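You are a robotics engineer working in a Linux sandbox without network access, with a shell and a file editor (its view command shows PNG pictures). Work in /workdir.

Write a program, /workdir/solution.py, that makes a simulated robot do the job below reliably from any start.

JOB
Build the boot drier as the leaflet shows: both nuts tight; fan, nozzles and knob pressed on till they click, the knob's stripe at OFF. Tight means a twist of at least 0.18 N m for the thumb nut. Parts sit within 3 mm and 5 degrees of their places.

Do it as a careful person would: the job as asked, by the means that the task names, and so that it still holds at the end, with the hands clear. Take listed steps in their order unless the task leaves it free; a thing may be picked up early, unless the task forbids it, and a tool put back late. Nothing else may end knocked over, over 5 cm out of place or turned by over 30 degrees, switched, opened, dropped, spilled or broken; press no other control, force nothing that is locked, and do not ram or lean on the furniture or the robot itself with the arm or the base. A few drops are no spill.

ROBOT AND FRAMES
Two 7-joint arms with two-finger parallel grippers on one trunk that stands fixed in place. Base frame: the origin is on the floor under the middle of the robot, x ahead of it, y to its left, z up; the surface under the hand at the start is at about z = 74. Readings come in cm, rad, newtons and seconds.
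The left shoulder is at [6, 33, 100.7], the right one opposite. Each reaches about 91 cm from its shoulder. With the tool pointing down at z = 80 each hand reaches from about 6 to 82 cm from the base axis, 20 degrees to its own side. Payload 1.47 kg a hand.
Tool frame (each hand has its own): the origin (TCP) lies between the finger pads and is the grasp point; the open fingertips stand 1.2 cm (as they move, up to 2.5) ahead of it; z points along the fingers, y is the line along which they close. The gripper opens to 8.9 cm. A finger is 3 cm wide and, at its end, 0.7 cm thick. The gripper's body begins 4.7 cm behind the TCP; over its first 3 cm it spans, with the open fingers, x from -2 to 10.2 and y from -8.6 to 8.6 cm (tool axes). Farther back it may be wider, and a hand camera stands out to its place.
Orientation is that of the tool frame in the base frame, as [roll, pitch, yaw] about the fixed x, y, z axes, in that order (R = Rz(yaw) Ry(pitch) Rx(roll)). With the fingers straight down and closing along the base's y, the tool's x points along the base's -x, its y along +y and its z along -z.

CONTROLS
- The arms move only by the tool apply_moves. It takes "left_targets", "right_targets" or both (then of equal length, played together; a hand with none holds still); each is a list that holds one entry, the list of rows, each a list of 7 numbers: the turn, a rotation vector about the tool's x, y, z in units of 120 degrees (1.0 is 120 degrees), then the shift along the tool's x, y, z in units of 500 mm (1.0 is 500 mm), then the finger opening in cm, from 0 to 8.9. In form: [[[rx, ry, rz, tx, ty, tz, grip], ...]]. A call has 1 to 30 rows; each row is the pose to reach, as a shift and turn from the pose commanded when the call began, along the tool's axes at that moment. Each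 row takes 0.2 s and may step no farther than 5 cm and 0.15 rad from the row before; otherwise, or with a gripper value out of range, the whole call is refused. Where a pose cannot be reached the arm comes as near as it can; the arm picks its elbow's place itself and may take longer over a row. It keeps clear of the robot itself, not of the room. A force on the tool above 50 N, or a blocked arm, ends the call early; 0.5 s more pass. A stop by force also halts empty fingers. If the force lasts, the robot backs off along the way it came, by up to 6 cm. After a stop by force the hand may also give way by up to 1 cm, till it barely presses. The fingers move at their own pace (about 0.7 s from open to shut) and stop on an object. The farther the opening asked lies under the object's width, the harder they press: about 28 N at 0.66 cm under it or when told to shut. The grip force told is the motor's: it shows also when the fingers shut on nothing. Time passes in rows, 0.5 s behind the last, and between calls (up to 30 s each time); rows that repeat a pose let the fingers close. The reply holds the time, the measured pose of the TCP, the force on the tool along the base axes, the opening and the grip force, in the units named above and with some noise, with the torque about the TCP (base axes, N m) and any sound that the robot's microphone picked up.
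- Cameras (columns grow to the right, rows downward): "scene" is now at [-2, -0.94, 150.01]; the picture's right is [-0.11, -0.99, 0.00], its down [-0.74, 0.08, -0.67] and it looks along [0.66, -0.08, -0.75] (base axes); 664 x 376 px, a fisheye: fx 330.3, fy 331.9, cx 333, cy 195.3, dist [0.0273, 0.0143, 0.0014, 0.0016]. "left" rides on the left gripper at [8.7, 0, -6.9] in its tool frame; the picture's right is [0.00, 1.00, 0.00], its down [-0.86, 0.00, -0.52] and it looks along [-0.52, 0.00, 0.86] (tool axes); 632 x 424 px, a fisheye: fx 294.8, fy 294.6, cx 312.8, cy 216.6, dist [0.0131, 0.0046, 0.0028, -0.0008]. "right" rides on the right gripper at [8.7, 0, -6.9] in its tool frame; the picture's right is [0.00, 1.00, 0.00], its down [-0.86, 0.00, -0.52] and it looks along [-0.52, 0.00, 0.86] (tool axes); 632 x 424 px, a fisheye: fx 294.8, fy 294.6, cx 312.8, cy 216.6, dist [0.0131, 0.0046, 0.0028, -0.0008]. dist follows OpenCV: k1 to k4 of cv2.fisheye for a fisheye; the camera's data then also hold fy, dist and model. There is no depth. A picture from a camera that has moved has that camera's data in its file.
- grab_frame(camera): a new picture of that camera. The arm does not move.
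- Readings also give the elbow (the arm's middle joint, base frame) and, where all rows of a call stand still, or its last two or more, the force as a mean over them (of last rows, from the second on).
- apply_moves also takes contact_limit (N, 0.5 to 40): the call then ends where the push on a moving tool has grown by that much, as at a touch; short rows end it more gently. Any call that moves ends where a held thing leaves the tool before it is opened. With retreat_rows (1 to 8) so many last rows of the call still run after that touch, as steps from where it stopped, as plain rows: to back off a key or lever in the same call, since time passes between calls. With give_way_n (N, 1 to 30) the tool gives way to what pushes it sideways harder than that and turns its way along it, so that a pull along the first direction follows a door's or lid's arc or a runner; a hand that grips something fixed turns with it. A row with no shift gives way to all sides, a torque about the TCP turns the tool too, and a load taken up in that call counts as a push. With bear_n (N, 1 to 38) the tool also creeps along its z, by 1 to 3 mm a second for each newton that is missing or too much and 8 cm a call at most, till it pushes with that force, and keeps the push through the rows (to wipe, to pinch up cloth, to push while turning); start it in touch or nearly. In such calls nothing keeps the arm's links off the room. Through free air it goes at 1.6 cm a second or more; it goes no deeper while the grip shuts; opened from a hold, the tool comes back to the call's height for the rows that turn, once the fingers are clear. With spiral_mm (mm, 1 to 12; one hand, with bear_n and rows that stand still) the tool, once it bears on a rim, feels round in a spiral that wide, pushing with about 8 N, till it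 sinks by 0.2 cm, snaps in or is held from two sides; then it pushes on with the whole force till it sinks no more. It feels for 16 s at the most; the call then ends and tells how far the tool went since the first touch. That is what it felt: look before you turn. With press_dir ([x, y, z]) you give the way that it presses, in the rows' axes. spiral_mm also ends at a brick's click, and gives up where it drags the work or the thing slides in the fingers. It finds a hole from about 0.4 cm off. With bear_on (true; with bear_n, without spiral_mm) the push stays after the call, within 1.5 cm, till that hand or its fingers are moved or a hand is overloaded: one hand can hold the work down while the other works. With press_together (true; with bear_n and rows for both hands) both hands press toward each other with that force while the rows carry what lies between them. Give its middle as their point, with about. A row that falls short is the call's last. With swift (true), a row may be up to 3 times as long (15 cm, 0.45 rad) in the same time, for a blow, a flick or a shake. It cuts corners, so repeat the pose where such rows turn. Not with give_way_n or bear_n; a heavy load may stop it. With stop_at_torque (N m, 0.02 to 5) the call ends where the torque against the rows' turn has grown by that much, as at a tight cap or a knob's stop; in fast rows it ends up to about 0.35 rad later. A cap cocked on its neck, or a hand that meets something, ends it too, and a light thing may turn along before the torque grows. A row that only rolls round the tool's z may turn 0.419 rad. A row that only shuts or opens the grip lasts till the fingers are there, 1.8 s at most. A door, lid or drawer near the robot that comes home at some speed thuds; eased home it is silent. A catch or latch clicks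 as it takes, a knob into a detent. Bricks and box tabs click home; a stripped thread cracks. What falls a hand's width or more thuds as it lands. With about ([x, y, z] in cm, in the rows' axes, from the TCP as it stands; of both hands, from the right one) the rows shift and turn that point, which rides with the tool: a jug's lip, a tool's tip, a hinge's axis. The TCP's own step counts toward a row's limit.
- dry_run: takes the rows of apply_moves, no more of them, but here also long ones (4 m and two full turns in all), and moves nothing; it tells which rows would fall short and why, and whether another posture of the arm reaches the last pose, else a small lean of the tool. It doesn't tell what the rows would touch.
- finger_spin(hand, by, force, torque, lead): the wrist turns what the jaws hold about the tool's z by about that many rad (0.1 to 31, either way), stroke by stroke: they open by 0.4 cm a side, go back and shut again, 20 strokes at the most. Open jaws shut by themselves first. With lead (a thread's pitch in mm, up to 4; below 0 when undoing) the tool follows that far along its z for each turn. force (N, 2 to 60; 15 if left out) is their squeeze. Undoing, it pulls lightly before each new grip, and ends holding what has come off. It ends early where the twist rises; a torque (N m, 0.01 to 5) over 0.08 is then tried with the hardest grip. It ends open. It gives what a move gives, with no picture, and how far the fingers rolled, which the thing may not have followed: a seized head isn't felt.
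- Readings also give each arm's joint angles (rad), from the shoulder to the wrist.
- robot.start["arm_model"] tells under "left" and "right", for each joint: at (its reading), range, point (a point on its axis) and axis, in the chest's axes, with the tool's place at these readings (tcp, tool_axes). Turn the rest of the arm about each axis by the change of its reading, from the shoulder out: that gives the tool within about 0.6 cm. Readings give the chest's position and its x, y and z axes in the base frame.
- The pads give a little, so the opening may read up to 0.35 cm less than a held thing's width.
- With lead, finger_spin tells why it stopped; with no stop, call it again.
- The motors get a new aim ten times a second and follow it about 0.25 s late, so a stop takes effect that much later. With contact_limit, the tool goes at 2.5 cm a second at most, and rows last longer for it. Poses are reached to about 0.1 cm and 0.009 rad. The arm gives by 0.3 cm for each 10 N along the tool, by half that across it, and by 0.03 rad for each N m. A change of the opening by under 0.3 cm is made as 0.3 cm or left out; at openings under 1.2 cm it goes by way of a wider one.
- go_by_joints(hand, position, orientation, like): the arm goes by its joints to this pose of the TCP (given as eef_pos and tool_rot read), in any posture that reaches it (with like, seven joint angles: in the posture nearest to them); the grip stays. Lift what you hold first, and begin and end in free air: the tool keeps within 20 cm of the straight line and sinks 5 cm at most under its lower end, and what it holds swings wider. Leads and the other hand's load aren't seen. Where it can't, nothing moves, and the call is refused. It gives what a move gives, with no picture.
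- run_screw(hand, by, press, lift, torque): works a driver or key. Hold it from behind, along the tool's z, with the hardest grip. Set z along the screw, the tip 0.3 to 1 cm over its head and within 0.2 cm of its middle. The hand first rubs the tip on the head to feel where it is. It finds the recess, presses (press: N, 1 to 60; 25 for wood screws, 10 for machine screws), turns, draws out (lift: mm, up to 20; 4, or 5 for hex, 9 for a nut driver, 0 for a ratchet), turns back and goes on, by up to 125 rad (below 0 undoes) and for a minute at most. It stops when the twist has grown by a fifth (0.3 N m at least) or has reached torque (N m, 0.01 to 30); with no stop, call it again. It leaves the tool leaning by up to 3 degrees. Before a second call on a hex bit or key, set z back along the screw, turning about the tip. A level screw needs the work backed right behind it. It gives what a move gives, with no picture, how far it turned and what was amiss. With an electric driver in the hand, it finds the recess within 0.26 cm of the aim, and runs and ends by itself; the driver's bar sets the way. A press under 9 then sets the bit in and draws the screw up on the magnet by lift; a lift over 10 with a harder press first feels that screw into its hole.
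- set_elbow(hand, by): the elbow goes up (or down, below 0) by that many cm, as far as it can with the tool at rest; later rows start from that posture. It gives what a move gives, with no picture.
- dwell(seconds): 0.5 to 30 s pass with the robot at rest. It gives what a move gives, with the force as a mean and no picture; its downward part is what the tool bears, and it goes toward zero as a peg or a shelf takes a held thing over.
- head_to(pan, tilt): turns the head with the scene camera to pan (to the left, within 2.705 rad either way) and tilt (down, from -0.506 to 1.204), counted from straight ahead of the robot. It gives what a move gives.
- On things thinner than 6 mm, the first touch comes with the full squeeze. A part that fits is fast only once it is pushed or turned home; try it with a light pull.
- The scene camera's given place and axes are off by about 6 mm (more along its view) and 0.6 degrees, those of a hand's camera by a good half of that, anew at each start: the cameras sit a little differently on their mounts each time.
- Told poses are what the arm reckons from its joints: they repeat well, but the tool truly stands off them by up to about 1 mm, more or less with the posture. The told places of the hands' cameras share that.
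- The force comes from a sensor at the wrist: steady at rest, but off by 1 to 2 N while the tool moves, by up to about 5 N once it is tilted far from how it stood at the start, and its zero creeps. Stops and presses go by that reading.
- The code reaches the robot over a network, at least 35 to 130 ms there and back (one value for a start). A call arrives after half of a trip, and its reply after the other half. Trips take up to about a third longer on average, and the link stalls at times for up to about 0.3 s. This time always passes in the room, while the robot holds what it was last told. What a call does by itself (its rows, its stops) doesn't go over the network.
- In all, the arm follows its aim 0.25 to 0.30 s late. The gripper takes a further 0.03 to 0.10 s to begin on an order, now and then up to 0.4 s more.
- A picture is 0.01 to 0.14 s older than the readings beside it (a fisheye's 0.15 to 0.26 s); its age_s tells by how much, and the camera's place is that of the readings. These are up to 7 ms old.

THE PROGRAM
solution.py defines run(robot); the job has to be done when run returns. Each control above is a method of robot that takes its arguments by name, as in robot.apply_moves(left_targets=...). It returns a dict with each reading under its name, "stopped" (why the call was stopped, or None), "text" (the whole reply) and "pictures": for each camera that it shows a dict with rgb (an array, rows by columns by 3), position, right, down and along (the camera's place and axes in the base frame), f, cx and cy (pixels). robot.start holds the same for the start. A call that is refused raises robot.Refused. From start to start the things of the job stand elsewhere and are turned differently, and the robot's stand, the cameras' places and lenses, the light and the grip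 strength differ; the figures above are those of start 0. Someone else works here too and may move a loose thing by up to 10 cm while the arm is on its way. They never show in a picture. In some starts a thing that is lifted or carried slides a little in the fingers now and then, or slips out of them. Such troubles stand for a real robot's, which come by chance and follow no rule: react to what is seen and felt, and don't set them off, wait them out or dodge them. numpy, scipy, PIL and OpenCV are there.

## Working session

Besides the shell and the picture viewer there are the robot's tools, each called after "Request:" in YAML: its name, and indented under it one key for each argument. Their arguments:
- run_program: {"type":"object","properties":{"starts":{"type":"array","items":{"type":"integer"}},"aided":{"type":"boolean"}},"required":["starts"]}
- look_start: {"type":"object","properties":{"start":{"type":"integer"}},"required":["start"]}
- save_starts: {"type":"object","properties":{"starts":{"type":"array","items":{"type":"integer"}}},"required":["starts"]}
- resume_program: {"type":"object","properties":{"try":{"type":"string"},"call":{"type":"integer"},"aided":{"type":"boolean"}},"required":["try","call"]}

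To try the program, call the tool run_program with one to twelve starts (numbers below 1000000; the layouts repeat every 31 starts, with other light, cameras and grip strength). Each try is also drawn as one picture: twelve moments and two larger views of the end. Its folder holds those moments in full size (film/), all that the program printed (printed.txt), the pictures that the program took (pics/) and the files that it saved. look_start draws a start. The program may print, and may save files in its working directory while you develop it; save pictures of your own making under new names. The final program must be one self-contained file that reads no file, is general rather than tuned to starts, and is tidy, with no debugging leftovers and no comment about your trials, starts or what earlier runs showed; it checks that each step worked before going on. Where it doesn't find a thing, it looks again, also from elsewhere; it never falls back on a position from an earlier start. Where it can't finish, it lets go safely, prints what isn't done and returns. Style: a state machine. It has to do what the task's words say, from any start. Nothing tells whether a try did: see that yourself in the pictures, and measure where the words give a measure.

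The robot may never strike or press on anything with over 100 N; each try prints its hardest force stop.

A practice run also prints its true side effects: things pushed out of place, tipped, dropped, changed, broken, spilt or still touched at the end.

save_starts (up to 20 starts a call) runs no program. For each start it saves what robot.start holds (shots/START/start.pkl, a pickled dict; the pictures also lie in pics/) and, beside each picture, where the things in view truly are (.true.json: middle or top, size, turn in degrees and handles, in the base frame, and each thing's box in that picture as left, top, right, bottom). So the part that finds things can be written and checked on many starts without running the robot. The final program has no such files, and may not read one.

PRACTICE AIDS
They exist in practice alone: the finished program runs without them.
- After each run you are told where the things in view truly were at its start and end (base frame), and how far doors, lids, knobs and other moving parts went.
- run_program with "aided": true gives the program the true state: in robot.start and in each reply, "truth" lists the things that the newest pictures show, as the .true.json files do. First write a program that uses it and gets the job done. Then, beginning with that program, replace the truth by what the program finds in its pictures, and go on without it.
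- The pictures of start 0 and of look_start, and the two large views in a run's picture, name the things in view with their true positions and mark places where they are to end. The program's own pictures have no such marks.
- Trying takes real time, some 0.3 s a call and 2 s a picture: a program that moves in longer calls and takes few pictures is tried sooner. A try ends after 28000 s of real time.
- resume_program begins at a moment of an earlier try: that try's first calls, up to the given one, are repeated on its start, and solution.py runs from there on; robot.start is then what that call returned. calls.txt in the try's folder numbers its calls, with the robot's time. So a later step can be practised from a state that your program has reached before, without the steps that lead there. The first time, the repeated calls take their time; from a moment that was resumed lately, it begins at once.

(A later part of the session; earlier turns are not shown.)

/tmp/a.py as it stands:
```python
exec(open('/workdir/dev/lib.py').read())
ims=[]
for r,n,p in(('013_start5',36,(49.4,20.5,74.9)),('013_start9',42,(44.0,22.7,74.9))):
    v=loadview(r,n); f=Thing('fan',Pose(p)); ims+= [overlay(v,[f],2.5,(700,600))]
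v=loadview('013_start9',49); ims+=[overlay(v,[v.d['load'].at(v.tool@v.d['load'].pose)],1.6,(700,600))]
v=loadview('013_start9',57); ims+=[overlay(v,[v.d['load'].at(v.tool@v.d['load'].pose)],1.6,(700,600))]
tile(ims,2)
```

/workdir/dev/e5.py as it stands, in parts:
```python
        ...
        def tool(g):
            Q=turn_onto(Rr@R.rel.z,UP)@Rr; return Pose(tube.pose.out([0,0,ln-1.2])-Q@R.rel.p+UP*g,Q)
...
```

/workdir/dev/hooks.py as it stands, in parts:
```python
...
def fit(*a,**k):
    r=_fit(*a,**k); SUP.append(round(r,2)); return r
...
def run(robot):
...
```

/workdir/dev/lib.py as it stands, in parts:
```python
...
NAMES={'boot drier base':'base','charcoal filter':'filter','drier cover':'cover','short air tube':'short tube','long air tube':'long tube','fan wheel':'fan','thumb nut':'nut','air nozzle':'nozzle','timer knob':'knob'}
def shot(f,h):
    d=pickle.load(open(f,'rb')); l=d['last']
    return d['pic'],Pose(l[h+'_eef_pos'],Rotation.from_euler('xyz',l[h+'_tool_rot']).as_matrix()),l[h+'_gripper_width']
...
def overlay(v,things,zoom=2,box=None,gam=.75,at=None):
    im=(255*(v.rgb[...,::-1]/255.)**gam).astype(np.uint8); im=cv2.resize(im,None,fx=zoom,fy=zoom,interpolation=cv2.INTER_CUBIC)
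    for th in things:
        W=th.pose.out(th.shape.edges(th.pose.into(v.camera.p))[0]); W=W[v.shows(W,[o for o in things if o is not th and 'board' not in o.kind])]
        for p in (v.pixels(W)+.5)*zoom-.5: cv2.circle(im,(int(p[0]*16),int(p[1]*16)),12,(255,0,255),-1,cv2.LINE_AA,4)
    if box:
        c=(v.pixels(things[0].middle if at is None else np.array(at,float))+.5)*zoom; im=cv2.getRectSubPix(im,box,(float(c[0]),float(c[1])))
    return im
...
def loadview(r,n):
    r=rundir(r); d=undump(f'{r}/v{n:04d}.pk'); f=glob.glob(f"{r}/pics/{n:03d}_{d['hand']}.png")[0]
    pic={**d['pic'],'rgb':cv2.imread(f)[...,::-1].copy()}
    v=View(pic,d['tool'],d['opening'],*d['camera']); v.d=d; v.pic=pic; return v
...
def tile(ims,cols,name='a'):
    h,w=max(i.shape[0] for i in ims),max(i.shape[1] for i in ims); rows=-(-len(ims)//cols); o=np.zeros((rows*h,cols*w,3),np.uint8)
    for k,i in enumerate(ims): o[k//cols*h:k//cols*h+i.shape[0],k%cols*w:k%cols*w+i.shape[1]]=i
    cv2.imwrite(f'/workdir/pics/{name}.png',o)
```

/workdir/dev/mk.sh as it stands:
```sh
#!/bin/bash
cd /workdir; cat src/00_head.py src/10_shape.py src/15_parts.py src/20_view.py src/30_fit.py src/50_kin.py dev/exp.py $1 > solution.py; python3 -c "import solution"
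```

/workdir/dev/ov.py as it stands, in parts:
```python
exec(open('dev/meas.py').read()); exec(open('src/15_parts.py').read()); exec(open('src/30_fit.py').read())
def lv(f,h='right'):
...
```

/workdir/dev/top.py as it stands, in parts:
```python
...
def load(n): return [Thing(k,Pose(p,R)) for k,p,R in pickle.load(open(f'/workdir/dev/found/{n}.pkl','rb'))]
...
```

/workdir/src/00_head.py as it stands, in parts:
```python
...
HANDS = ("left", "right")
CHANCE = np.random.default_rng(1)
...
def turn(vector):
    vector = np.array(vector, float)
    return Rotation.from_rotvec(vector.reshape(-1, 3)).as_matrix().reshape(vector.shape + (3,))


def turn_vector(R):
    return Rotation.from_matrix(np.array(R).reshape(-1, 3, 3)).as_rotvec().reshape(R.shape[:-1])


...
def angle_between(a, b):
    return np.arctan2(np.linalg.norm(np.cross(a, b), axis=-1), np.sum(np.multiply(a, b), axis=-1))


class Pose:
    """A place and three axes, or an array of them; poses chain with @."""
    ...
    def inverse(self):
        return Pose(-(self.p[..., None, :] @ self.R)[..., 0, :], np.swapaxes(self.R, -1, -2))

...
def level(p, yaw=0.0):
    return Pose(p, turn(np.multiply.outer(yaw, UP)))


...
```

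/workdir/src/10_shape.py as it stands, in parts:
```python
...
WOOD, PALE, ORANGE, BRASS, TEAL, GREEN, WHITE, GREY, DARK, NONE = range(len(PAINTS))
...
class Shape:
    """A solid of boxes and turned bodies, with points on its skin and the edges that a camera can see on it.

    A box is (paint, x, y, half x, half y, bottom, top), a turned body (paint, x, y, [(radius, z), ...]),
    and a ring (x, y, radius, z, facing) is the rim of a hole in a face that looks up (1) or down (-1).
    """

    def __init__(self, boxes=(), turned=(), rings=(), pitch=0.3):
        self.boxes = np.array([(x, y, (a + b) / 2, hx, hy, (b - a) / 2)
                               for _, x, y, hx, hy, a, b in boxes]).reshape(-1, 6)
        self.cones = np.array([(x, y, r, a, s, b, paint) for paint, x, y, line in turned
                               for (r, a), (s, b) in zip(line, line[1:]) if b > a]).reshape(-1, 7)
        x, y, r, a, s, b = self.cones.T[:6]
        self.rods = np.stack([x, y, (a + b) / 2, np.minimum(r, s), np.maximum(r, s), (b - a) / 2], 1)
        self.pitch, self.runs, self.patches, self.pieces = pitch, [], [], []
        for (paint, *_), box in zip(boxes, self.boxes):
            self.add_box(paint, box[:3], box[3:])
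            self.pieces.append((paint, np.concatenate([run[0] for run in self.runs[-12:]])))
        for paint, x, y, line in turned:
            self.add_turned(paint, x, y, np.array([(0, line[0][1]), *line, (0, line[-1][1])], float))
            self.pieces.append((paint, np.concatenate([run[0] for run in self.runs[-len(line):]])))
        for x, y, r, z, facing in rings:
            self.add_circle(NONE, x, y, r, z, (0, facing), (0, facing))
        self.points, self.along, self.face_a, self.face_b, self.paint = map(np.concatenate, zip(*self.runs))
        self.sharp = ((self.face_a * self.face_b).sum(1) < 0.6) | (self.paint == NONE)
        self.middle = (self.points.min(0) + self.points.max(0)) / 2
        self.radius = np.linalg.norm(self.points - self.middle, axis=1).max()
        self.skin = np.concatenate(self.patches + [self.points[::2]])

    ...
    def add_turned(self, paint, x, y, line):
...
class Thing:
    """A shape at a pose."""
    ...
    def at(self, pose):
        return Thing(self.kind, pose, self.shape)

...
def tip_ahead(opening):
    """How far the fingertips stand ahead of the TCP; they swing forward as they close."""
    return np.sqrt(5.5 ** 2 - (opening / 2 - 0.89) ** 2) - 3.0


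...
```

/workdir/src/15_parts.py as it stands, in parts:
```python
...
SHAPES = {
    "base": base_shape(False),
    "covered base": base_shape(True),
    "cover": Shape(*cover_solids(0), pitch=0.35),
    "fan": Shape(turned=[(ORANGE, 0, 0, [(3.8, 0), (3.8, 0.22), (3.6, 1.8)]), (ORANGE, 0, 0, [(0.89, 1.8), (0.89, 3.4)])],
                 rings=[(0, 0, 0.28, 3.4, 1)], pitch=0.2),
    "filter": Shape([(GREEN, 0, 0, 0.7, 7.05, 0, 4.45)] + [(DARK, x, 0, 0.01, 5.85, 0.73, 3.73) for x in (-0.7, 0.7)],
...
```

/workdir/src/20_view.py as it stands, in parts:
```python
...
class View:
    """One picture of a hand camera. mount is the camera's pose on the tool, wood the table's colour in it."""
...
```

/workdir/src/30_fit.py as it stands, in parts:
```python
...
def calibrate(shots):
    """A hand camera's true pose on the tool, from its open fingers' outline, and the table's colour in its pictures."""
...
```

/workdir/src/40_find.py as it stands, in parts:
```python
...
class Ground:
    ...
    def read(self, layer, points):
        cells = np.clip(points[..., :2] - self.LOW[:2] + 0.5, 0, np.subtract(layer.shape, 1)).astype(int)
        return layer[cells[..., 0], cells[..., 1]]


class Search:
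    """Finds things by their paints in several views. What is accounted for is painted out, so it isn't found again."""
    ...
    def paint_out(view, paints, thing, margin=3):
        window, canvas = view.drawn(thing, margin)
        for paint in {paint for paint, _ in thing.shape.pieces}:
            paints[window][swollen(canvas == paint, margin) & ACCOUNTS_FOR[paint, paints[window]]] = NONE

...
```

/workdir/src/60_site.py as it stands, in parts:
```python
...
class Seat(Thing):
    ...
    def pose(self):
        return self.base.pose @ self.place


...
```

View /workdir/pics/a.png

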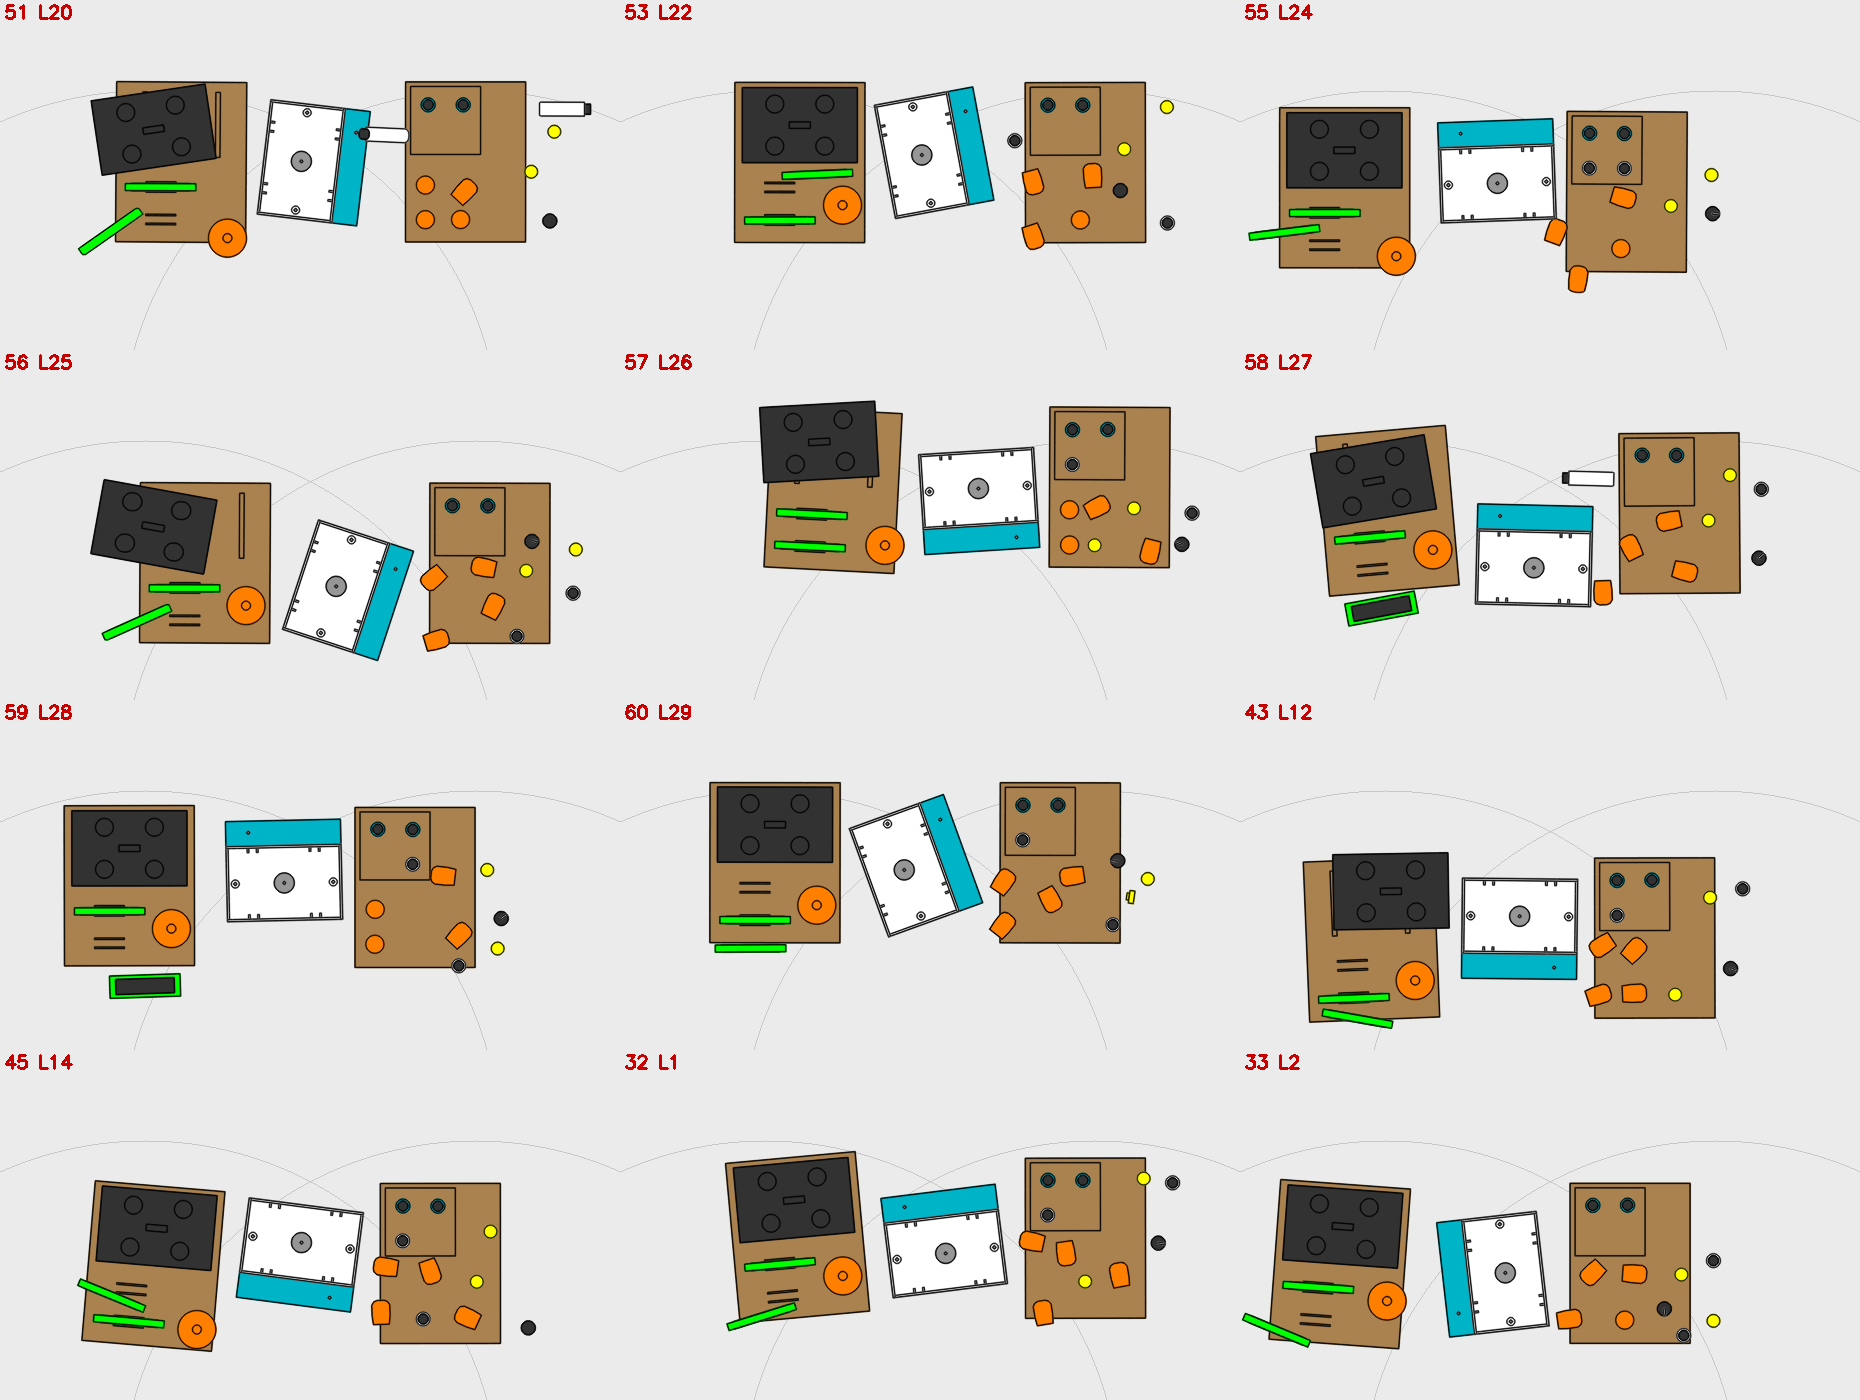

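```bash
cd /workdir && python3 - <<'E'
s=open('dev/lib.py').read()
s=s.replace("""f=glob.glob(f"{r}/pics/{n:03d}_{d['hand']}.png")[0]""","""vs=sorted(glob.glob(r+'/v*.pk')); f=sorted(glob.glob(r+'/pics/*.png'),key=lambda f:int(os.path.basename(f).split('_')[0]))[-len(vs):][vs.index(f'{r}/v{n:04d}.pk')]""")
open('dev/lib.py','w').write(s)
E
python3 /tmp/a.py
```

```text
(no output)
```

View /workdir/pics/a.png

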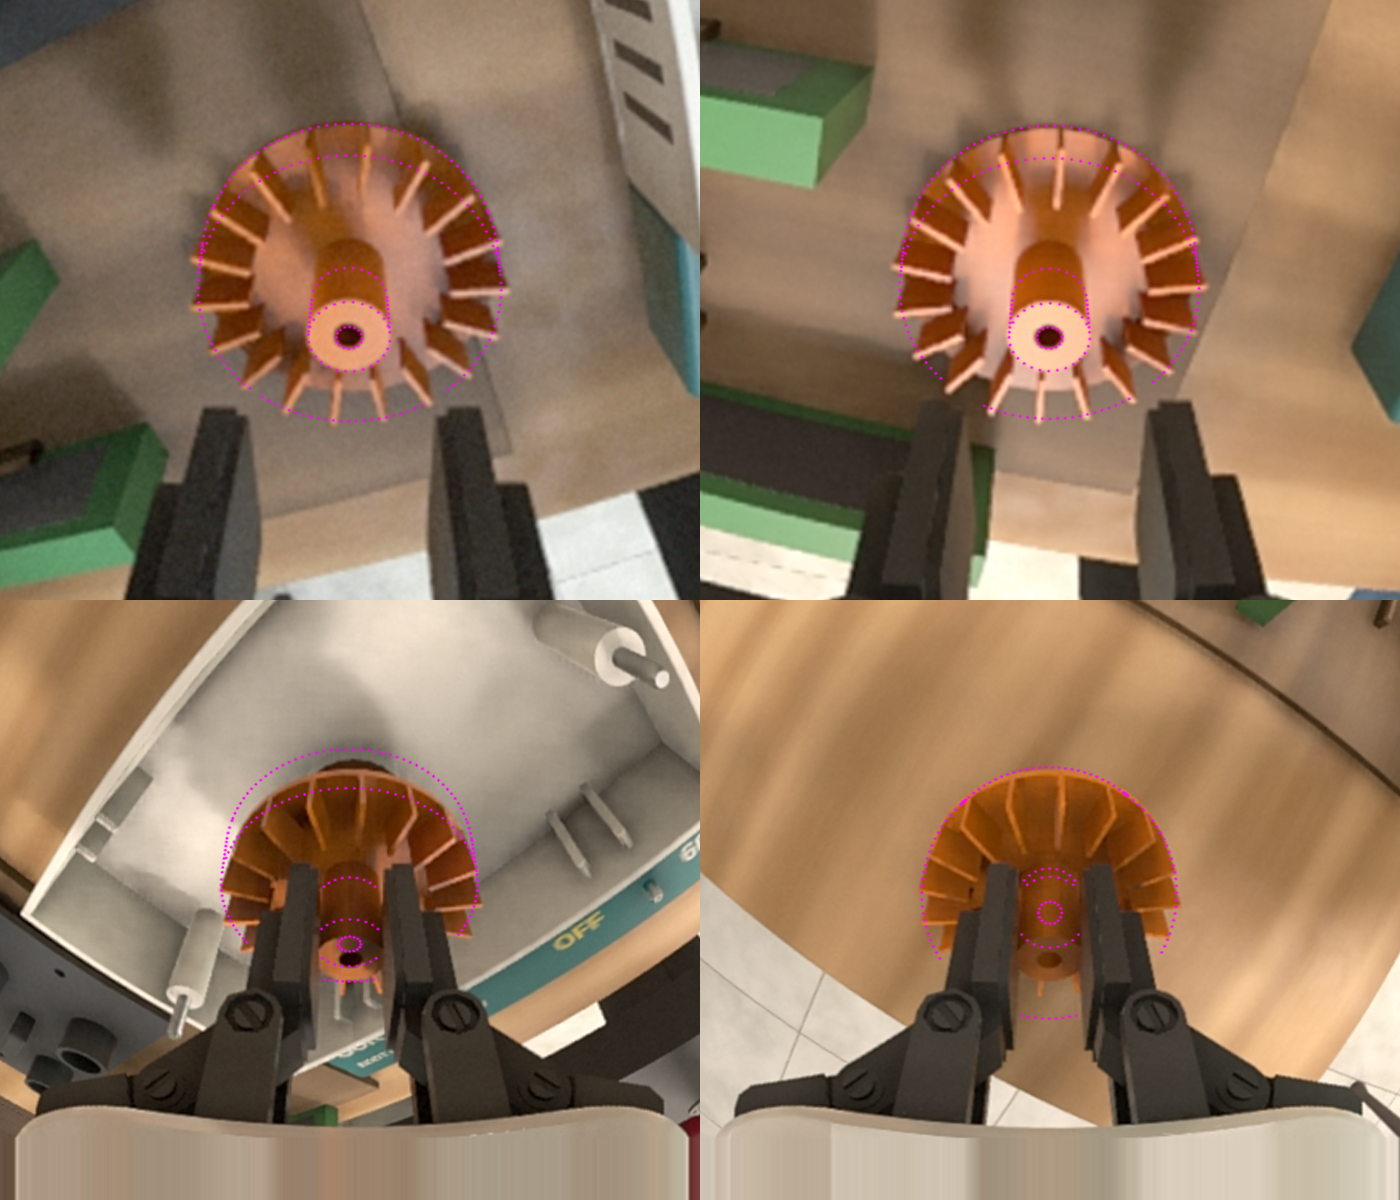

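```bash
cd /workdir && cat > /tmp/b.py <<'E'
exec(open('/workdir/dev/lib.py').read())
for r in ('006','007','009','010'):
    for f in sorted(glob.glob(f'/workdir/runs/{r}_start11/v*.pkl')):
        d=pickle.load(open(f,'rb')); l=d['last']; pos=d['pic']['position']
        h=min(HANDS,key=lambda h:np.linalg.norm(np.array(l[h+'_eef_pos'])-pos)); p=np.array(l[h+'_eef_pos'])
        T=sorted([t for t in d['truth'] if t['name'] in NAMES and 'base' not in t['name']],key=lambda t:np.linalg.norm(np.array(t['centre'])-p))[:1]
        print(r,f[-8:-4],h[0],p,l[h+'_gripper_width'],l[h+'_grasp_force'],[(NAMES[t['name']],t['centre'],t['tilt']) for t in T], type(d['mount']).__name__)
E
python3 /tmp/b.py
```

```text
006 v001 l [55.82  2.02 91.08] 8.88 0.0 [('nozzle', [50.2, -12.0, 75.8], 90)] tuple
006 v002 l [54.5   4.67 88.95] 8.88 0.1 [('nozzle', [50.2, -12.0, 75.8], 90)] tuple
006 v003 l [54.53  0.73 91.13] 8.88 0.0 [('nozzle', [50.2, -12.0, 75.8], 90)] tuple
006 v004 l [39.08 21.24 84.39] 8.88 0.0 [('fan', [39.1, 21.2, 76.6], 0)] tuple
006 v005 l [54.48  2.09 83.64] 1.76 28.8 [('fan', [54.6, 2.1, 80.8], 0)] tuple
006 v006 l [54.34  1.98 81.33] 1.76 28.3 [('fan', [54.5, 2.0, 78.6], 1)] tuple
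006 v008 l [47.54 34.88 85.18] 8.84 0.1 [('filter', [47.5, 35.0, 77.1], 0)] tuple
006 v009 l [54.35  8.35 86.01] 1.41 28.0 [('filter', [54.4, 8.3, 82.9], 1)] tuple
006 v010 l [54.36  8.32 85.12] 1.41 27.8 [('filter', [54.4, 8.3, 82.0], 1)] tuple
006 v011 l [54.39  8.15 90.29] 2.6 0.0 [('filter', [54.5, 8.2, 77.1], 0)] tuple
006 v012 l [37.93 38.37 85.18] 8.88 0.0 [('filter', [38.1, 38.3, 77.1], 0)] tuple
006 v013 l [54.47 -4.02 86.04] 1.41 27.7 [('filter', [54.5, -4.0, 83.0], 1)] tuple
006 v014 l [54.42 -4.26 85.09] 1.41 28.1 [('filter', [54.5, -4.3, 82.0], 1)] tuple
006 v015 l [54.31 -4.17 90.19] 2.6 0.0 [('filter', [54.4, -4.2, 77.1], 0)] tuple
006 v016 l [60.05 30.99 83.96] 8.88 0.2 [('cover', [60.0, 31.0, 77.1], 0)] tuple
006 v017 l [54.17  1.88 86.04] 1.41 27.5 [('cover', [54.2, 1.9, 84.2], 0)] tuple
006 v018 l [54.5   2.09 85.14] 1.41 28.1 [('cover', [54.5, 2.1, 83.3], 0)] tuple
007 v001 r [ 58.93 -28.11 102.57] 8.88 0.1 [('long tube', [64.0, -25.5, 82.5], 0)] tuple
007 v002 r [55.59  2.15 91.14] 8.88 0.0 [('cover', [54.3, 2.3, 81.0], 0)] tuple
007 v003 r [54.31  4.9  88.98] 8.88 0.0 [('cover', [54.3, 2.3, 81.0], 0)] tuple
007 v004 r [54.3   0.9  91.14] 8.88 0.1 [('cover', [54.3, 2.3, 81.0], 0)] tuple
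007 v005 r [ 58.42 -42.7   82.09] 8.88 0.1 [('nut', [58.4, -42.7, 74.7], 0)] tuple
007 v006 r [54.31 -7.56 86.22] 2.52 28.0 [('nut', [54.4, -7.6, 84.0], 1)] tuple
007 v007 r [54.09 -7.53 84.78] 2.52 28.0 [('nut', [54.3, -7.5, 82.5], 2)] tuple
007 v008 r [54.32 -7.6  83.51] 3.8 0.1 [('nut', [54.4, -7.6, 81.2], 0)] tuple
007 v009 r [54.33 -7.6  83.31] 3.8 0.1 [('nut', [54.4, -7.6, 80.9], 0)] tuple
007 v010 r [54.36 -7.61 83.22] 3.8 0.0 [('nut', [54.4, -7.7, 80.8], 0)] tuple
007 v011 r [54.3  -7.57 93.2 ] 4.07 0.1 [('nut', [54.4, -7.7, 80.8], 0)] tuple
007 v012 r [ 53.61 -42.25  82.04] 8.88 0.1 [('nut', [53.6, -42.2, 74.7], 0)] tuple
007 v013 r [54.15 11.95 86.31] 2.6 27.9 [('nut', [54.4, 11.9, 84.0], 0)] tuple
007 v014 r [53.76 11.82 84.8 ] 2.6 27.2 [('nut', [54.1, 11.8, 82.5], 2)] tuple
007 v015 r [53.69 11.93 84.42] 0.0 22.6 [('nut', [53.9, 9.7, 80.8], 0)] tuple
007 v016 r [53.69 11.93 84.42] 0.0 22.7 [('nut', [53.9, 9.7, 80.8], 0)] tuple
007 v017 r [53.69 11.93 84.42] 0.0 22.4 [('nut', [53.9, 9.7, 80.8], 0)] tuple
007 v018 r [53.68 11.93 84.42] 0.0 23.1 [('nut', [53.9, 9.7, 80.8], 0)] tuple
007 v019 r [53.69 11.93 84.42] 0.0 21.9 [('nut', [53.9, 9.7, 80.8], 0)] tuple
007 v020 r [53.65 11.93 94.31] 3.99 0.0 [('nut', [53.9, 9.7, 80.8], 0)] tuple
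009 v001 r [ 58.98 -27.88 102.54] 4.07 0.1 [('long tube', [64.0, -25.5, 82.5], 0)] tuple
009 v002 r [55.62  2.12 91.07] 4.12 0.0 [('cover', [54.3, 2.2, 81.0], 0)] tuple
009 v003 r [54.3   4.78 88.96] 4.12 0.0 [('cover', [54.3, 2.2, 81.0], 0)] tuple
009 v004 r [54.3   0.93 91.09] 4.12 0.1 [('cover', [54.3, 2.2, 81.0], 0)] tuple
009 v005 r [ 53.61 -42.23  82.11] 8.88 0.1 [('nut', [53.6, -42.2, 74.7], 0)] tuple
009 v006 r [54.13 12.06 86.27] 2.6 27.8 [('nut', [54.3, 12.0, 83.9], 1)] tuple
009 v007 r [53.93 12.03 84.94] 2.6 27.9 [('nut', [54.2, 12.0, 82.6], 2)] tuple
009 v008 r [53.84 11.98 83.74] 2.6 28.1 [('nut', [54.1, 11.9, 81.4], 0)] tuple
009 v009 r [53.95 11.94 83.19] 3.32 0.0 [('nut', [54.0, 11.9, 80.9], 0)] tuple
009 v010 r [53.87 12.02 93.1 ] 3.89 0.1 [('nut', [54.0, 11.9, 80.8], 0)] tuple
009 v011 r [ 54.76 -33.1   83.26] 8.88 0.1 [('knob', [54.7, -33.1, 75.9], 0)] tuple
009 v012 r [43.97 -4.87 84.06] 2.79 27.1 [('knob', [44.0, -4.9, 81.7], 0)] tuple
009 v013 r [44.14 -4.82 82.89] 2.79 27.6 [('knob', [44.1, -4.8, 80.5], 2)] tuple
009 v014 r [44.39 -4.66 82.23] 2.79 28.3 [('knob', [44.4, -4.7, 79.9], 2)] tuple
009 v015 r [44.15 -4.89 90.82] 3.97 0.0 [('knob', [44.8, -4.4, 79.6], 33)] tuple
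009 v016 r [ 64.02 -18.5   93.15] 8.88 0.0 [('long tube', [64.0, -18.5, 82.5], 0)] tuple
009 v017 r [58.34  7.25 97.25] 2.79 27.4 [('long tube', [58.5, 7.2, 91.7], 0)] tuple
009 v018 r [58.27  7.25 96.03] 2.79 27.9 [('long tube', [58.4, 7.2, 90.4], 0)] tuple
009 v019 r [ 58.36   7.31 101.74] 4.43 0.2 [('long tube', [58.4, 7.3, 87.7], 0)] tuple
009 v020 r [ 64.08 -25.47  93.17] 8.84 0.2 [('long tube', [64.0, -25.5, 82.5], 0)] tuple
009 v021 r [58.31 -2.66 97.3 ] 2.79 28.2 [('long tube', [58.4, -2.7, 91.7], 0)] tuple
009 v022 r [58.35 -2.74 96.03] 2.79 28.4 [('long tube', [58.4, -2.8, 90.4], 1)] tuple
009 v023 r [ 58.54  -2.77 101.79] 4.43 0.0 [('long tube', [58.4, -2.7, 87.7], 0)] tuple
009 v024 r [ 57.   -18.48  88.12] 8.88 0.0 [('short tube', [57.0, -18.5, 80.0], 0)] tuple
009 v025 r [50.    7.24 92.41] 2.79 27.9 [('short tube', [49.9, 7.2, 89.2], 0)] tuple
009 v026 r [50.26  7.25 90.99] 2.79 28.0 [('short tube', [50.2, 7.2, 87.9], 1)] tuple
009 v027 r [50.08  7.18 96.81] 4.43 0.1 [('short tube', [50.0, 7.2, 85.2], 0)] tuple
009 v028 r [ 62.67 -34.12  88.16] 8.84 0.1 [('short tube', [62.6, -34.1, 80.0], 0)] tuple
009 v029 r [50.01 -2.76 92.34] 2.75 27.6 [('short tube', [49.9, -2.8, 89.2], 0)] tuple
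009 v030 r [50.28 -2.72 91.05] 2.75 27.6 [('short tube', [50.2, -2.8, 87.9], 1)] tuple
009 v031 r [50.21 -2.78 96.94] 4.51 0.0 [('short tube', [50.1, -2.8, 85.2], 0)] tuple
010 v001 r [44.12 -5.   81.39] 2.79 27.6 [('knob', [44.1, -5.0, 79.0], 0)] tuple
010 v002 r [44.12 -4.99 81.39] 2.79 27.6 [('knob', [44.1, -5.0, 79.0], 0)] tuple
010 v003 r [44.12 -5.01 89.8 ] 3.97 0.0 [('knob', [44.1, -5.0, 79.0], 0)] tuple
010 v004 r [ 58.97 -28.09 102.61] 3.97 0.0 [('long tube', [64.0, -25.5, 82.5], 0)] tuple
010 v005 r [ 63.99 -18.47  93.13] 8.88 0.0 [('long tube', [64.0, -18.5, 82.5], 0)] tuple
010 v006 r [58.45 -2.76 97.28] 2.79 28.1 [('long tube', [58.5, -2.8, 91.7], 0)] tuple
010 v007 r [58.43 -2.7  96.03] 2.79 27.7 [('long tube', [58.4, -2.7, 90.4], 1)] tuple
010 v008 r [ 57.07 -18.49  88.08] 8.88 0.1 [('short tube', [57.0, -18.5, 80.0], 0)] tuple
010 v009 r [49.91 -2.75 92.2 ] 2.79 27.7 [('short tube', [49.8, -2.7, 89.1], 0)] tuple
010 v010 r [50.08 -2.81 90.93] 2.79 28.0 [('short tube', [50.0, -2.8, 87.9], 1)] tuple
010 v011 r [ 48.02 -25.    83.92] 8.88 0.0 [('nozzle', [48.0, -25.0, 77.3], 0)] tuple
010 v012 r [50.07 -2.77 96.16] 3.59 28.0 [('nozzle', [49.9, -2.8, 94.4], 0)] tuple
010 v013 r [50.45 -2.77 94.68] 3.59 27.6 [('nozzle', [50.2, -2.8, 93.0], 0)] tuple
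010 v014 r [50.43 -2.7  93.18] 3.59 27.5 [('nozzle', [50.2, -2.7, 91.5], 1)] tuple
010 v015 r [ 50.58  -2.64 106.16] 4.96 0.1 [('nozzle', [50.1, -2.8, 91.5], 0)] tuple
010 v016 r [ 44.57 -23.19  88.63] 4.96 0.1 [('nozzle', [41.9, -23.2, 76.7], 90)] tuple
010 v017 r [ 58.    -3.96 100.66] 3.49 27.8 [('nozzle', [58.3, -2.7, 99.6], 1)] tuple
010 v018 r [58.04 -3.94 99.05] 3.49 27.7 [('nozzle', [58.4, -2.7, 97.9], 1)] tuple
010 v019 r [58.3  -3.96 97.56] 3.49 27.6 [('nozzle', [58.6, -2.7, 96.5], 0)] tuple
010 v020 r [ 57.22  -8.36 107.41] 4.96 0.0 [('nozzle', [58.5, -2.7, 96.5], 0)] tuple
010 v021 r [ 54.18   2.27 112.01] 2.96 0.0 [('nozzle', [58.5, -2.7, 96.5], 0)] tuple
```

```bash
cd /workdir && python3 - <<'E'
s=open('src/10_shape.py').read()
s=s.replace('''    and a ring (x, y, radius, z, facing) is the rim of a hole in a face that looks up (1) or down (-1).
    """

    def __init__(self, boxes=(), turned=(), rings=(), pitch=0.3):''','''    and a ring (x, y, radius, z, facing) is the rim of a hole in a face that looks up (1) or down (-1).
    A vague body is a turned one that takes up room but has no edges of its own, such as a wreath of blades.
    """

    def __init__(self, boxes=(), turned=(), rings=(), vague=(), pitch=0.3):''')
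s=s.replace('''        self.cones = np.array([(x, y, r, a, s, b, paint) for paint, x, y, line in turned
                               for (r, a), (s, b) in zip(line, line[1:]) if b > a]).reshape(-1, 7)
        x, y, r, a, s, b = self.cones.T[:6]
''','''        cones = np.array([(x, y, r, a, s, b, paint) for paint, x, y, line in [*turned, *vague]
                          for (r, a), (s, b) in zip(line, line[1:]) if b > a]).reshape(-1, 7)
        x, y, r, a, s, b = cones.T[:6]
        self.cones = cones[:len(cones) - len(vague)]
''')
s=s.replace('''        for paint, x, y, line in turned:
            self.add_turned(paint, x, y, np.array([(0, line[0][1]), *line, (0, line[-1][1])], float))
            self.pieces.append((paint, np.concatenate([run[0] for run in self.runs[-len(line):]])))
''','''        for body in [*turned, *vague]:
            paint, x, y, line = body
            self.add_turned(paint, x, y, np.array([(0, line[0][1]), *line, (0, line[-1][1])], float))
            self.pieces.append((paint, np.concatenate([run[0] for run in self.runs[-len(line):]])))
            if body in vague:
                del self.runs[-len(line):]
''')
open('src/10_shape.py','w').write(s)
s=open('src/15_parts.py').read()
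s=s.replace('''Shape(turned=[(ORANGE, 0, 0, [(3.8, 0), (3.8, 0.22), (3.6, 1.8)]), (ORANGE, 0, 0, [(0.89, 1.8), (0.89, 3.4)])],
                 rings=[(0, 0, 0.28, 3.4, 1)], pitch=0.2),''','''Shape(turned=[(ORANGE, 0, 0, [(3.8, 0), (3.8, 0.22)]), (ORANGE, 0, 0, [(0.89, 0.22), (0.89, 3.4)])],
                 rings=[(0, 0, 0.28, 3.4, 1)], vague=[(ORANGE, 0, 0, [(3.75, 0.3), (3.65, 1.8)])], pitch=0.2),''')
open('src/15_parts.py','w').write(s)
E
cat > /tmp/c.py <<'E'
exec(open('/workdir/dev/lib.py').read())
def old(r,n):
    d=pickle.load(open(f'/workdir/runs/{r}_start11/v{n:03d}.pkl','rb')); l=d['last']; pos=d['pic']['position']
    h=min(HANDS,key=lambda h:np.linalg.norm(np.array(l[h+'_eef_pos'])-pos))
    cal=CAL[h]; v=View(*shot(f'/workdir/runs/{r}_start11/v{n:03d}.pkl',h),*cal)
    t=sorted([t for t in d['truth'] if t['name'] in NAMES and 'base' not in t['name']],key=lambda t:np.linalg.norm(np.array(t['centre'])-v.tool.p))[0]
    k=NAMES[t['name']]; th=Thing(k,level(t['centre'],np.radians(t['yaw']))@Pose(-SHAPES[k].middle)); return v,th
CAL={}
for h,r,ns in(('left','006',(1,2,3,4,8,12,16)),('right','007',(1,2,3,4,5,12))):
    CAL[h]=calibrate([shot(f'/workdir/runs/{r}_start11/v{n:03d}.pkl',h) for n in ns])
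if __name__=='__main__':
    ims=[]
    for r,n in [('006',4),('006',5),('006',6),('006',9),('006',17),('007',5),('007',6),('009',11),('009',12),('009',17),('009',25),('010',12),('010',17),('010',11),('009',16)]:
        v,th=old(r,n); a=th.pose
        sup=fit([v],th,[.2,.2,.2,.03,.03,.05],(),(3,2,1.5,1,.7)); print(r,n,th.kind,round(sup,2),th.pose.p-a.p,np.degrees(turn_vector(th.pose.R@a.R.T)))
        ims.append(overlay(v,[th],1.8 if th.shape.radius<3 else 1,(400,420),at=v.tool.p-(0,0,2) if th.shape.radius>5 else None))
    tile(ims,5)
E
python3 /tmp/c.py
```

```text
006 4 fan 0.71 [0.   0.04 0.  ] [ 0.15  1.11 -0.  ]
006 5 fan 0.66 [-0.    0.02  0.04] [ 0.37  1.06 -0.  ]
006 6 fan 0.69 [-0.04  0.04  0.02] [ 0.79  1.14 -0.02]
006 9 filter 0.65 [ 0.02 -0.02  0.04] [-0.97 -0.04  0.29]
006 17 cover 0.67 [-0.02  0.05 -0.01] [0.09 0.16 0.25]
007 5 nut 0.6 [ 0.06 -0.    0.04] [0.24 0.36 0.  ]
007 6 nut 0.7 [0.11 0.02 0.02] [-0.24  1.81  0.  ]
009 11 knob 0.64 [ 0.14  0.09 -0.07] [ 0.4  -0.2   0.52]
009 12 knob 0.65 [ 0.    0.03 -0.13] [ 0.77 -1.74  1.45]
009 17 long tube 0.52 [ 0.14  0.2  -0.15] [ 0.87 -1.11  0.  ]
009 25 short tube 0.67 [-0.22 -0.05  0.09] [-0.8   1.08  0.  ]
010 12 nozzle 0.6 [-0.    0.02 -0.04] [-0.04 -0.89  0.02]
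010 17 nozzle 0.67 [0.02 0.16 0.02] [0.96 0.72 0.03]
010 11 nozzle 0.64 [ 0.09  0.08 -0.  ] [-0.02 -0.89 -0.  ]
009 16 long tube 0.44 [-0.2   0.09  0.08] [0.24 0.76 0.  ]
```

View /workdir/pics/a.png

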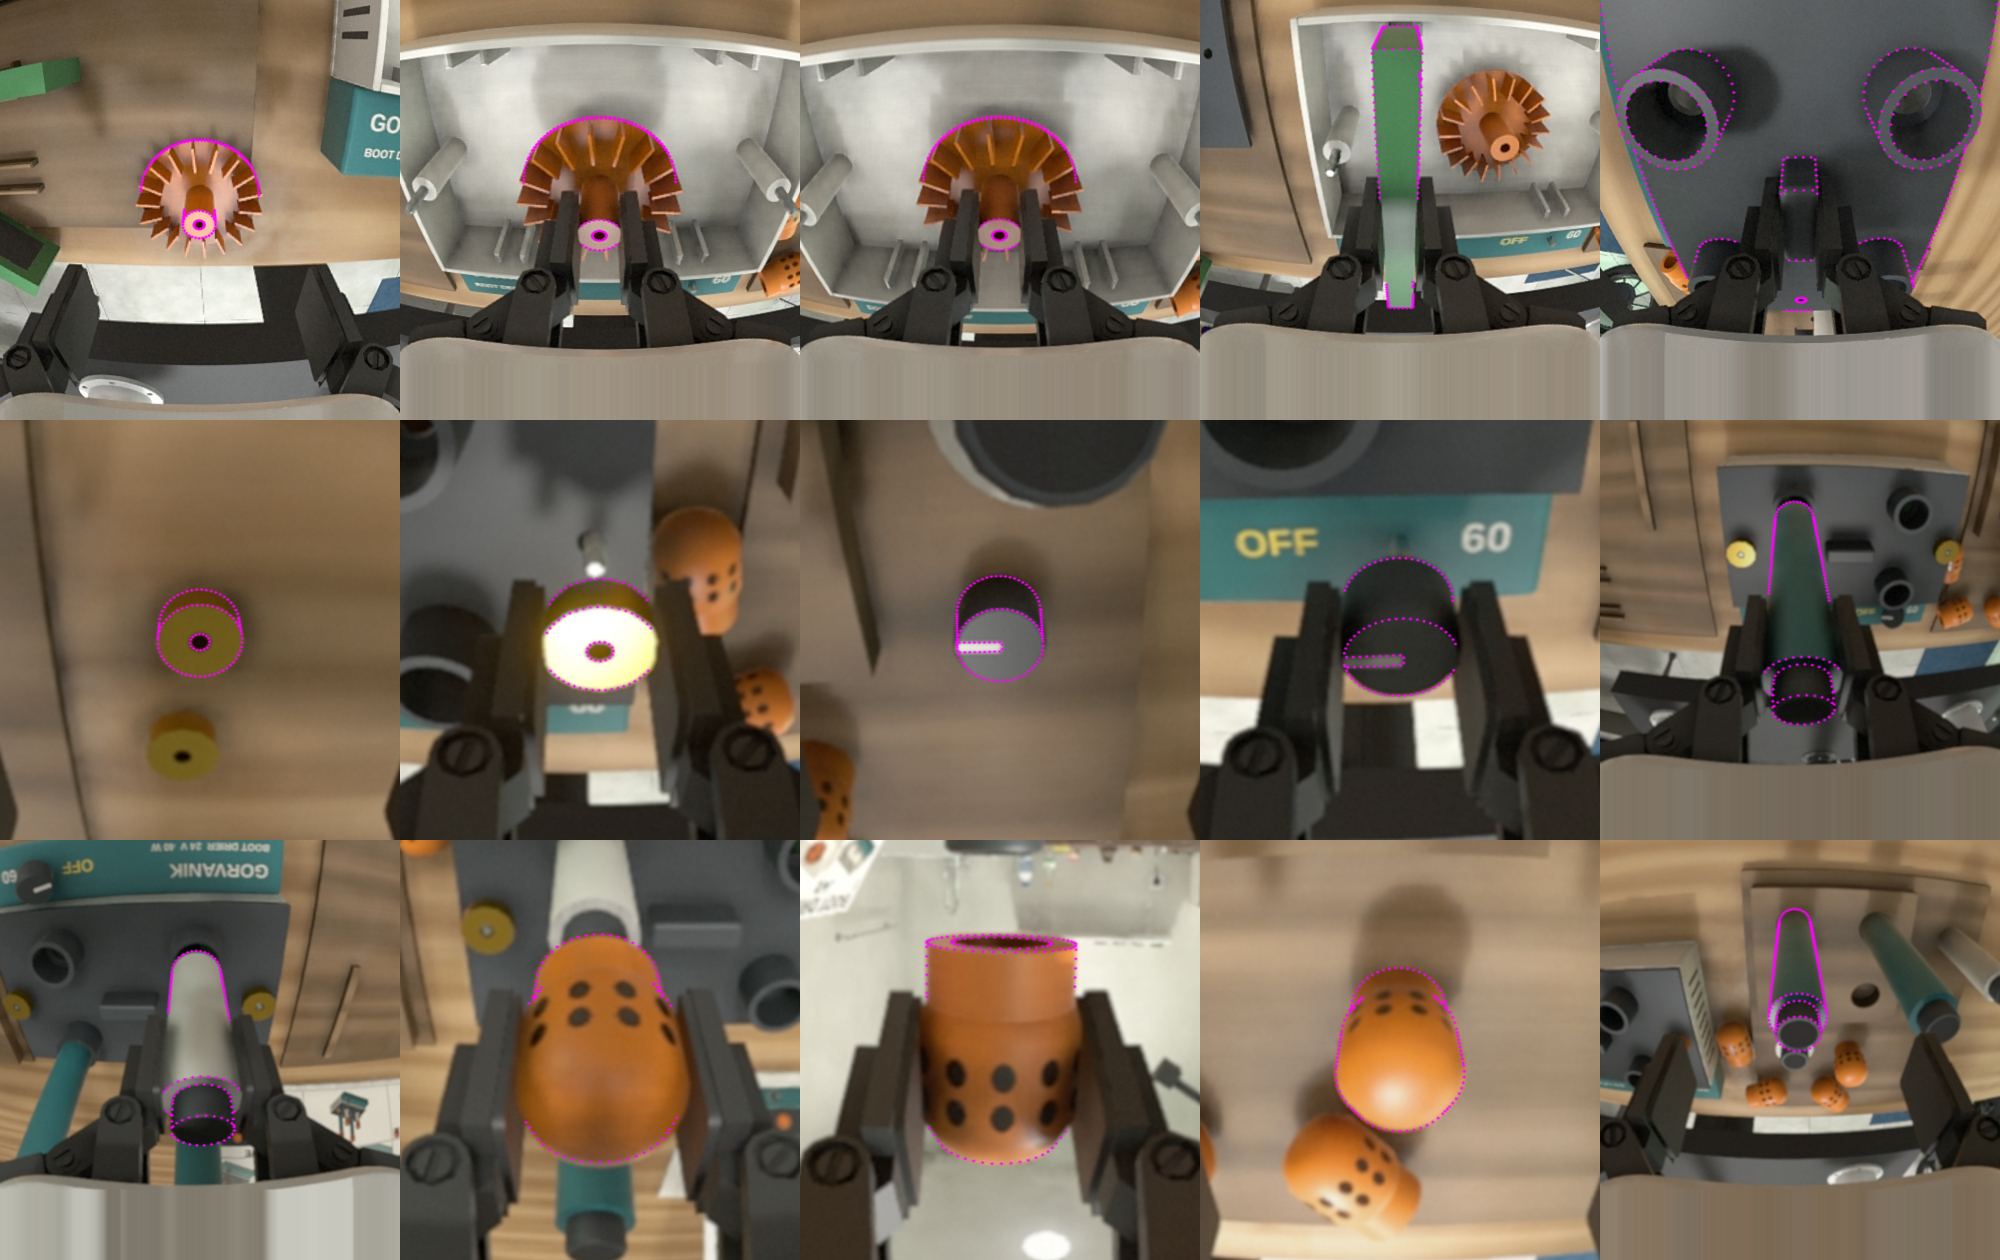

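```bash
cd /workdir && sed -i 's/^if __name__==.__main__.:/if len(sys.argv)>1 and sys.argv[1]=="show":/' /tmp/c.py && cp /tmp/c.py dev/close.py && cat > /tmp/d.py <<'E'
exec(open('/workdir/dev/close.py').read())
for r,n in [('006',5),('006',6),('006',9),('006',13),('006',17),('007',6),('007',13),('009',7),('009',12),('009',13),('009',17),('010',6),('009',25),('010',10),('010',12),('010',13),('010',17),('010',18)]:
    v,th=old(r,n); axes=v.tool.R
    s0=fit([v],th,[.1,.1,.1,.01,.01,.02],(),(3,2,1.5,1,.7)); load=v.tool.inverse()@th.pose
    S=Search.__new__(Search); S.views=[v]; S.maps=[v.paints.copy()]; S.known=[th.at(th.pose)]
    for b in v.blinds: S.paint_out(v,S.maps[0],b,2)
    def like(t): S.known=[]; 
    out=[]; t0=time.time()
    for x,z,swing in CHANCE.normal(size=(40,3))*(.6,.6,.15):
        pinch=Pose((0,0,tip_ahead(v.blinds[0].shape.boxes[3,1].__abs__()*2-.76)-.7))
        slid=th.at(v.tool@pinch@Pose((x,0,z),turn([0,swing,0]))@pinch.inverse()@load)
        s=fit([v],slid,[.5,.04,.5,.003,.2,.003],(),(6,4,3,2,1.5,1,.7),axes)
        out.append((s,np.linalg.norm(slid.pose.p-th.pose.p),np.degrees(angle_between(slid.pose.z,th.pose.z))))
    out=np.array(out); ok=(out[:,1]<.3)&(out[:,2]<3)
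    print(r,n,th.kind,'s0 %.2f'%s0,'hits',ok.sum(),'best',out[out[:,0].argmax()],'best wrong',out[~ok][out[~ok][:,0].argmax()] if (~ok).any() else None,'%.1fs'%(time.time()-t0))
E
python3 /tmp/d.py
```

```text
006 5 fan s0 0.66 hits 35 best [0.67 0.07 1.4 ] best wrong [0.66 0.21 3.14] 0.6s
006 6 fan s0 0.68 hits 23 best [0.7  0.07 1.32] best wrong [0.69 0.3  4.23] 0.6s
006 9 filter s0 0.57 hits 32 best [0.57 0.01 0.04] best wrong [0.45 1.55 5.6 ] 0.7s
006 13 filter s0 0.53 hits 28 best [0.62 0.02 0.13] best wrong [0.43 0.54 1.59] 0.7s
006 17 cover s0 0.67 hits 33 best [0.67 0.   0.  ] best wrong [0.35 0.37 0.44] 1.6s
007 6 nut s0 0.66 hits 24 best [0.72 0.12 2.7 ] best wrong [0.71 0.15 3.02] 0.5s
007 13 nut s0 0.62 hits 23 best [0.68 0.13 2.89] best wrong [0.67 0.18 3.07] 0.5s
009 7 nut s0 0.77 hits 26 best [0.77 0.05 0.8 ] best wrong [ 0.46  0.51 32.24] 0.5s
009 12 knob s0 0.59 hits 25 best [0.66 0.06 2.26] best wrong [ 0.44  0.76 27.3 ] 0.5s
009 13 knob s0 0.62 hits 28 best [0.62 0.03 0.55] best wrong [ 0.36  0.84 29.5 ] 0.5s
009 17 long tube s0 0.50 hits 19 best [0.52 0.09 0.57] best wrong [0.41 1.4  2.09] 0.7s
010 6 long tube s0 0.49 hits 18 best [0.52 0.12 0.68] best wrong [0.41 1.02 2.95] 0.7s
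009 25 short tube s0 0.66 hits 19 best [0.67 0.04 0.21] best wrong [0.5  0.39 0.89] 0.6s
010 10 short tube s0 0.67 hits 19 best [0.68 0.17 0.66] best wrong [0.5  0.5  6.01] 0.6s
010 12 nozzle s0 0.61 hits 13 best [0.64 0.25 9.94] best wrong [0.64 0.25 9.94] 0.6s
010 13 nozzle s0 0.61 hits 15 best [0.63 0.29 8.87] best wrong [0.63 0.29 8.87] 0.6s
010 17 nozzle s0 0.64 hits 24 best [0.67 0.06 0.52] best wrong [ 0.55  0.38 10.79] 0.6s
010 18 nozzle s0 0.61 hits 31 best [0.63 0.02 0.28] best wrong [0.38 0.21 5.41] 0.6s
```

```bash
cd /workdir && grep -B1 "REFUSED" runs/013_start9/log.txt | cut -c1-600; grep -c REFUSED runs/013_start5/log.txt; grep -h "short\|reach" runs/013_start*/log.txt | grep "#" | head -5
```

```text
      #60 124s apply l  p[48.22 56.27 86.25] F[ 0.3  0.1 -0.5] w1.72   
      REFUSED go_by_joints {'hand': 'left', 'position': [50.60422859057053, 53.796862239405016, 83.39200560869995], 'orientation': [3.141560014896254, -0.541810870589368, 2.0318252946354063], 'like': [-0.23094406064583511, 0.3536266517898665, -0.0014277936604150106, 2.02739957589746, -0.6389988272597339, 0.9999090964996653, 2.217315101940612]} it found no way there; nothing moved
--
      #62 130s apply l  p[48.13 56.42 90.37] F[ 0.4  0.4 -0.3] w1.72   
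      REFUSED go_by_joints {'hand': 'left', 'position': [55.30315297242128, 53.6882336580227, 81.39200560869995], 'orientation': [3.141560014896254, -0.541810870589368, 1.7935263331277689], 'like': [-0.2097744647078103, 0.44893609748817387, -0.009482086272531689, 1.9617680791332657, -0.7276282990359504, 0.8787573384278556, 2.0922166500627197]} it found no way there; nothing moved
0
```

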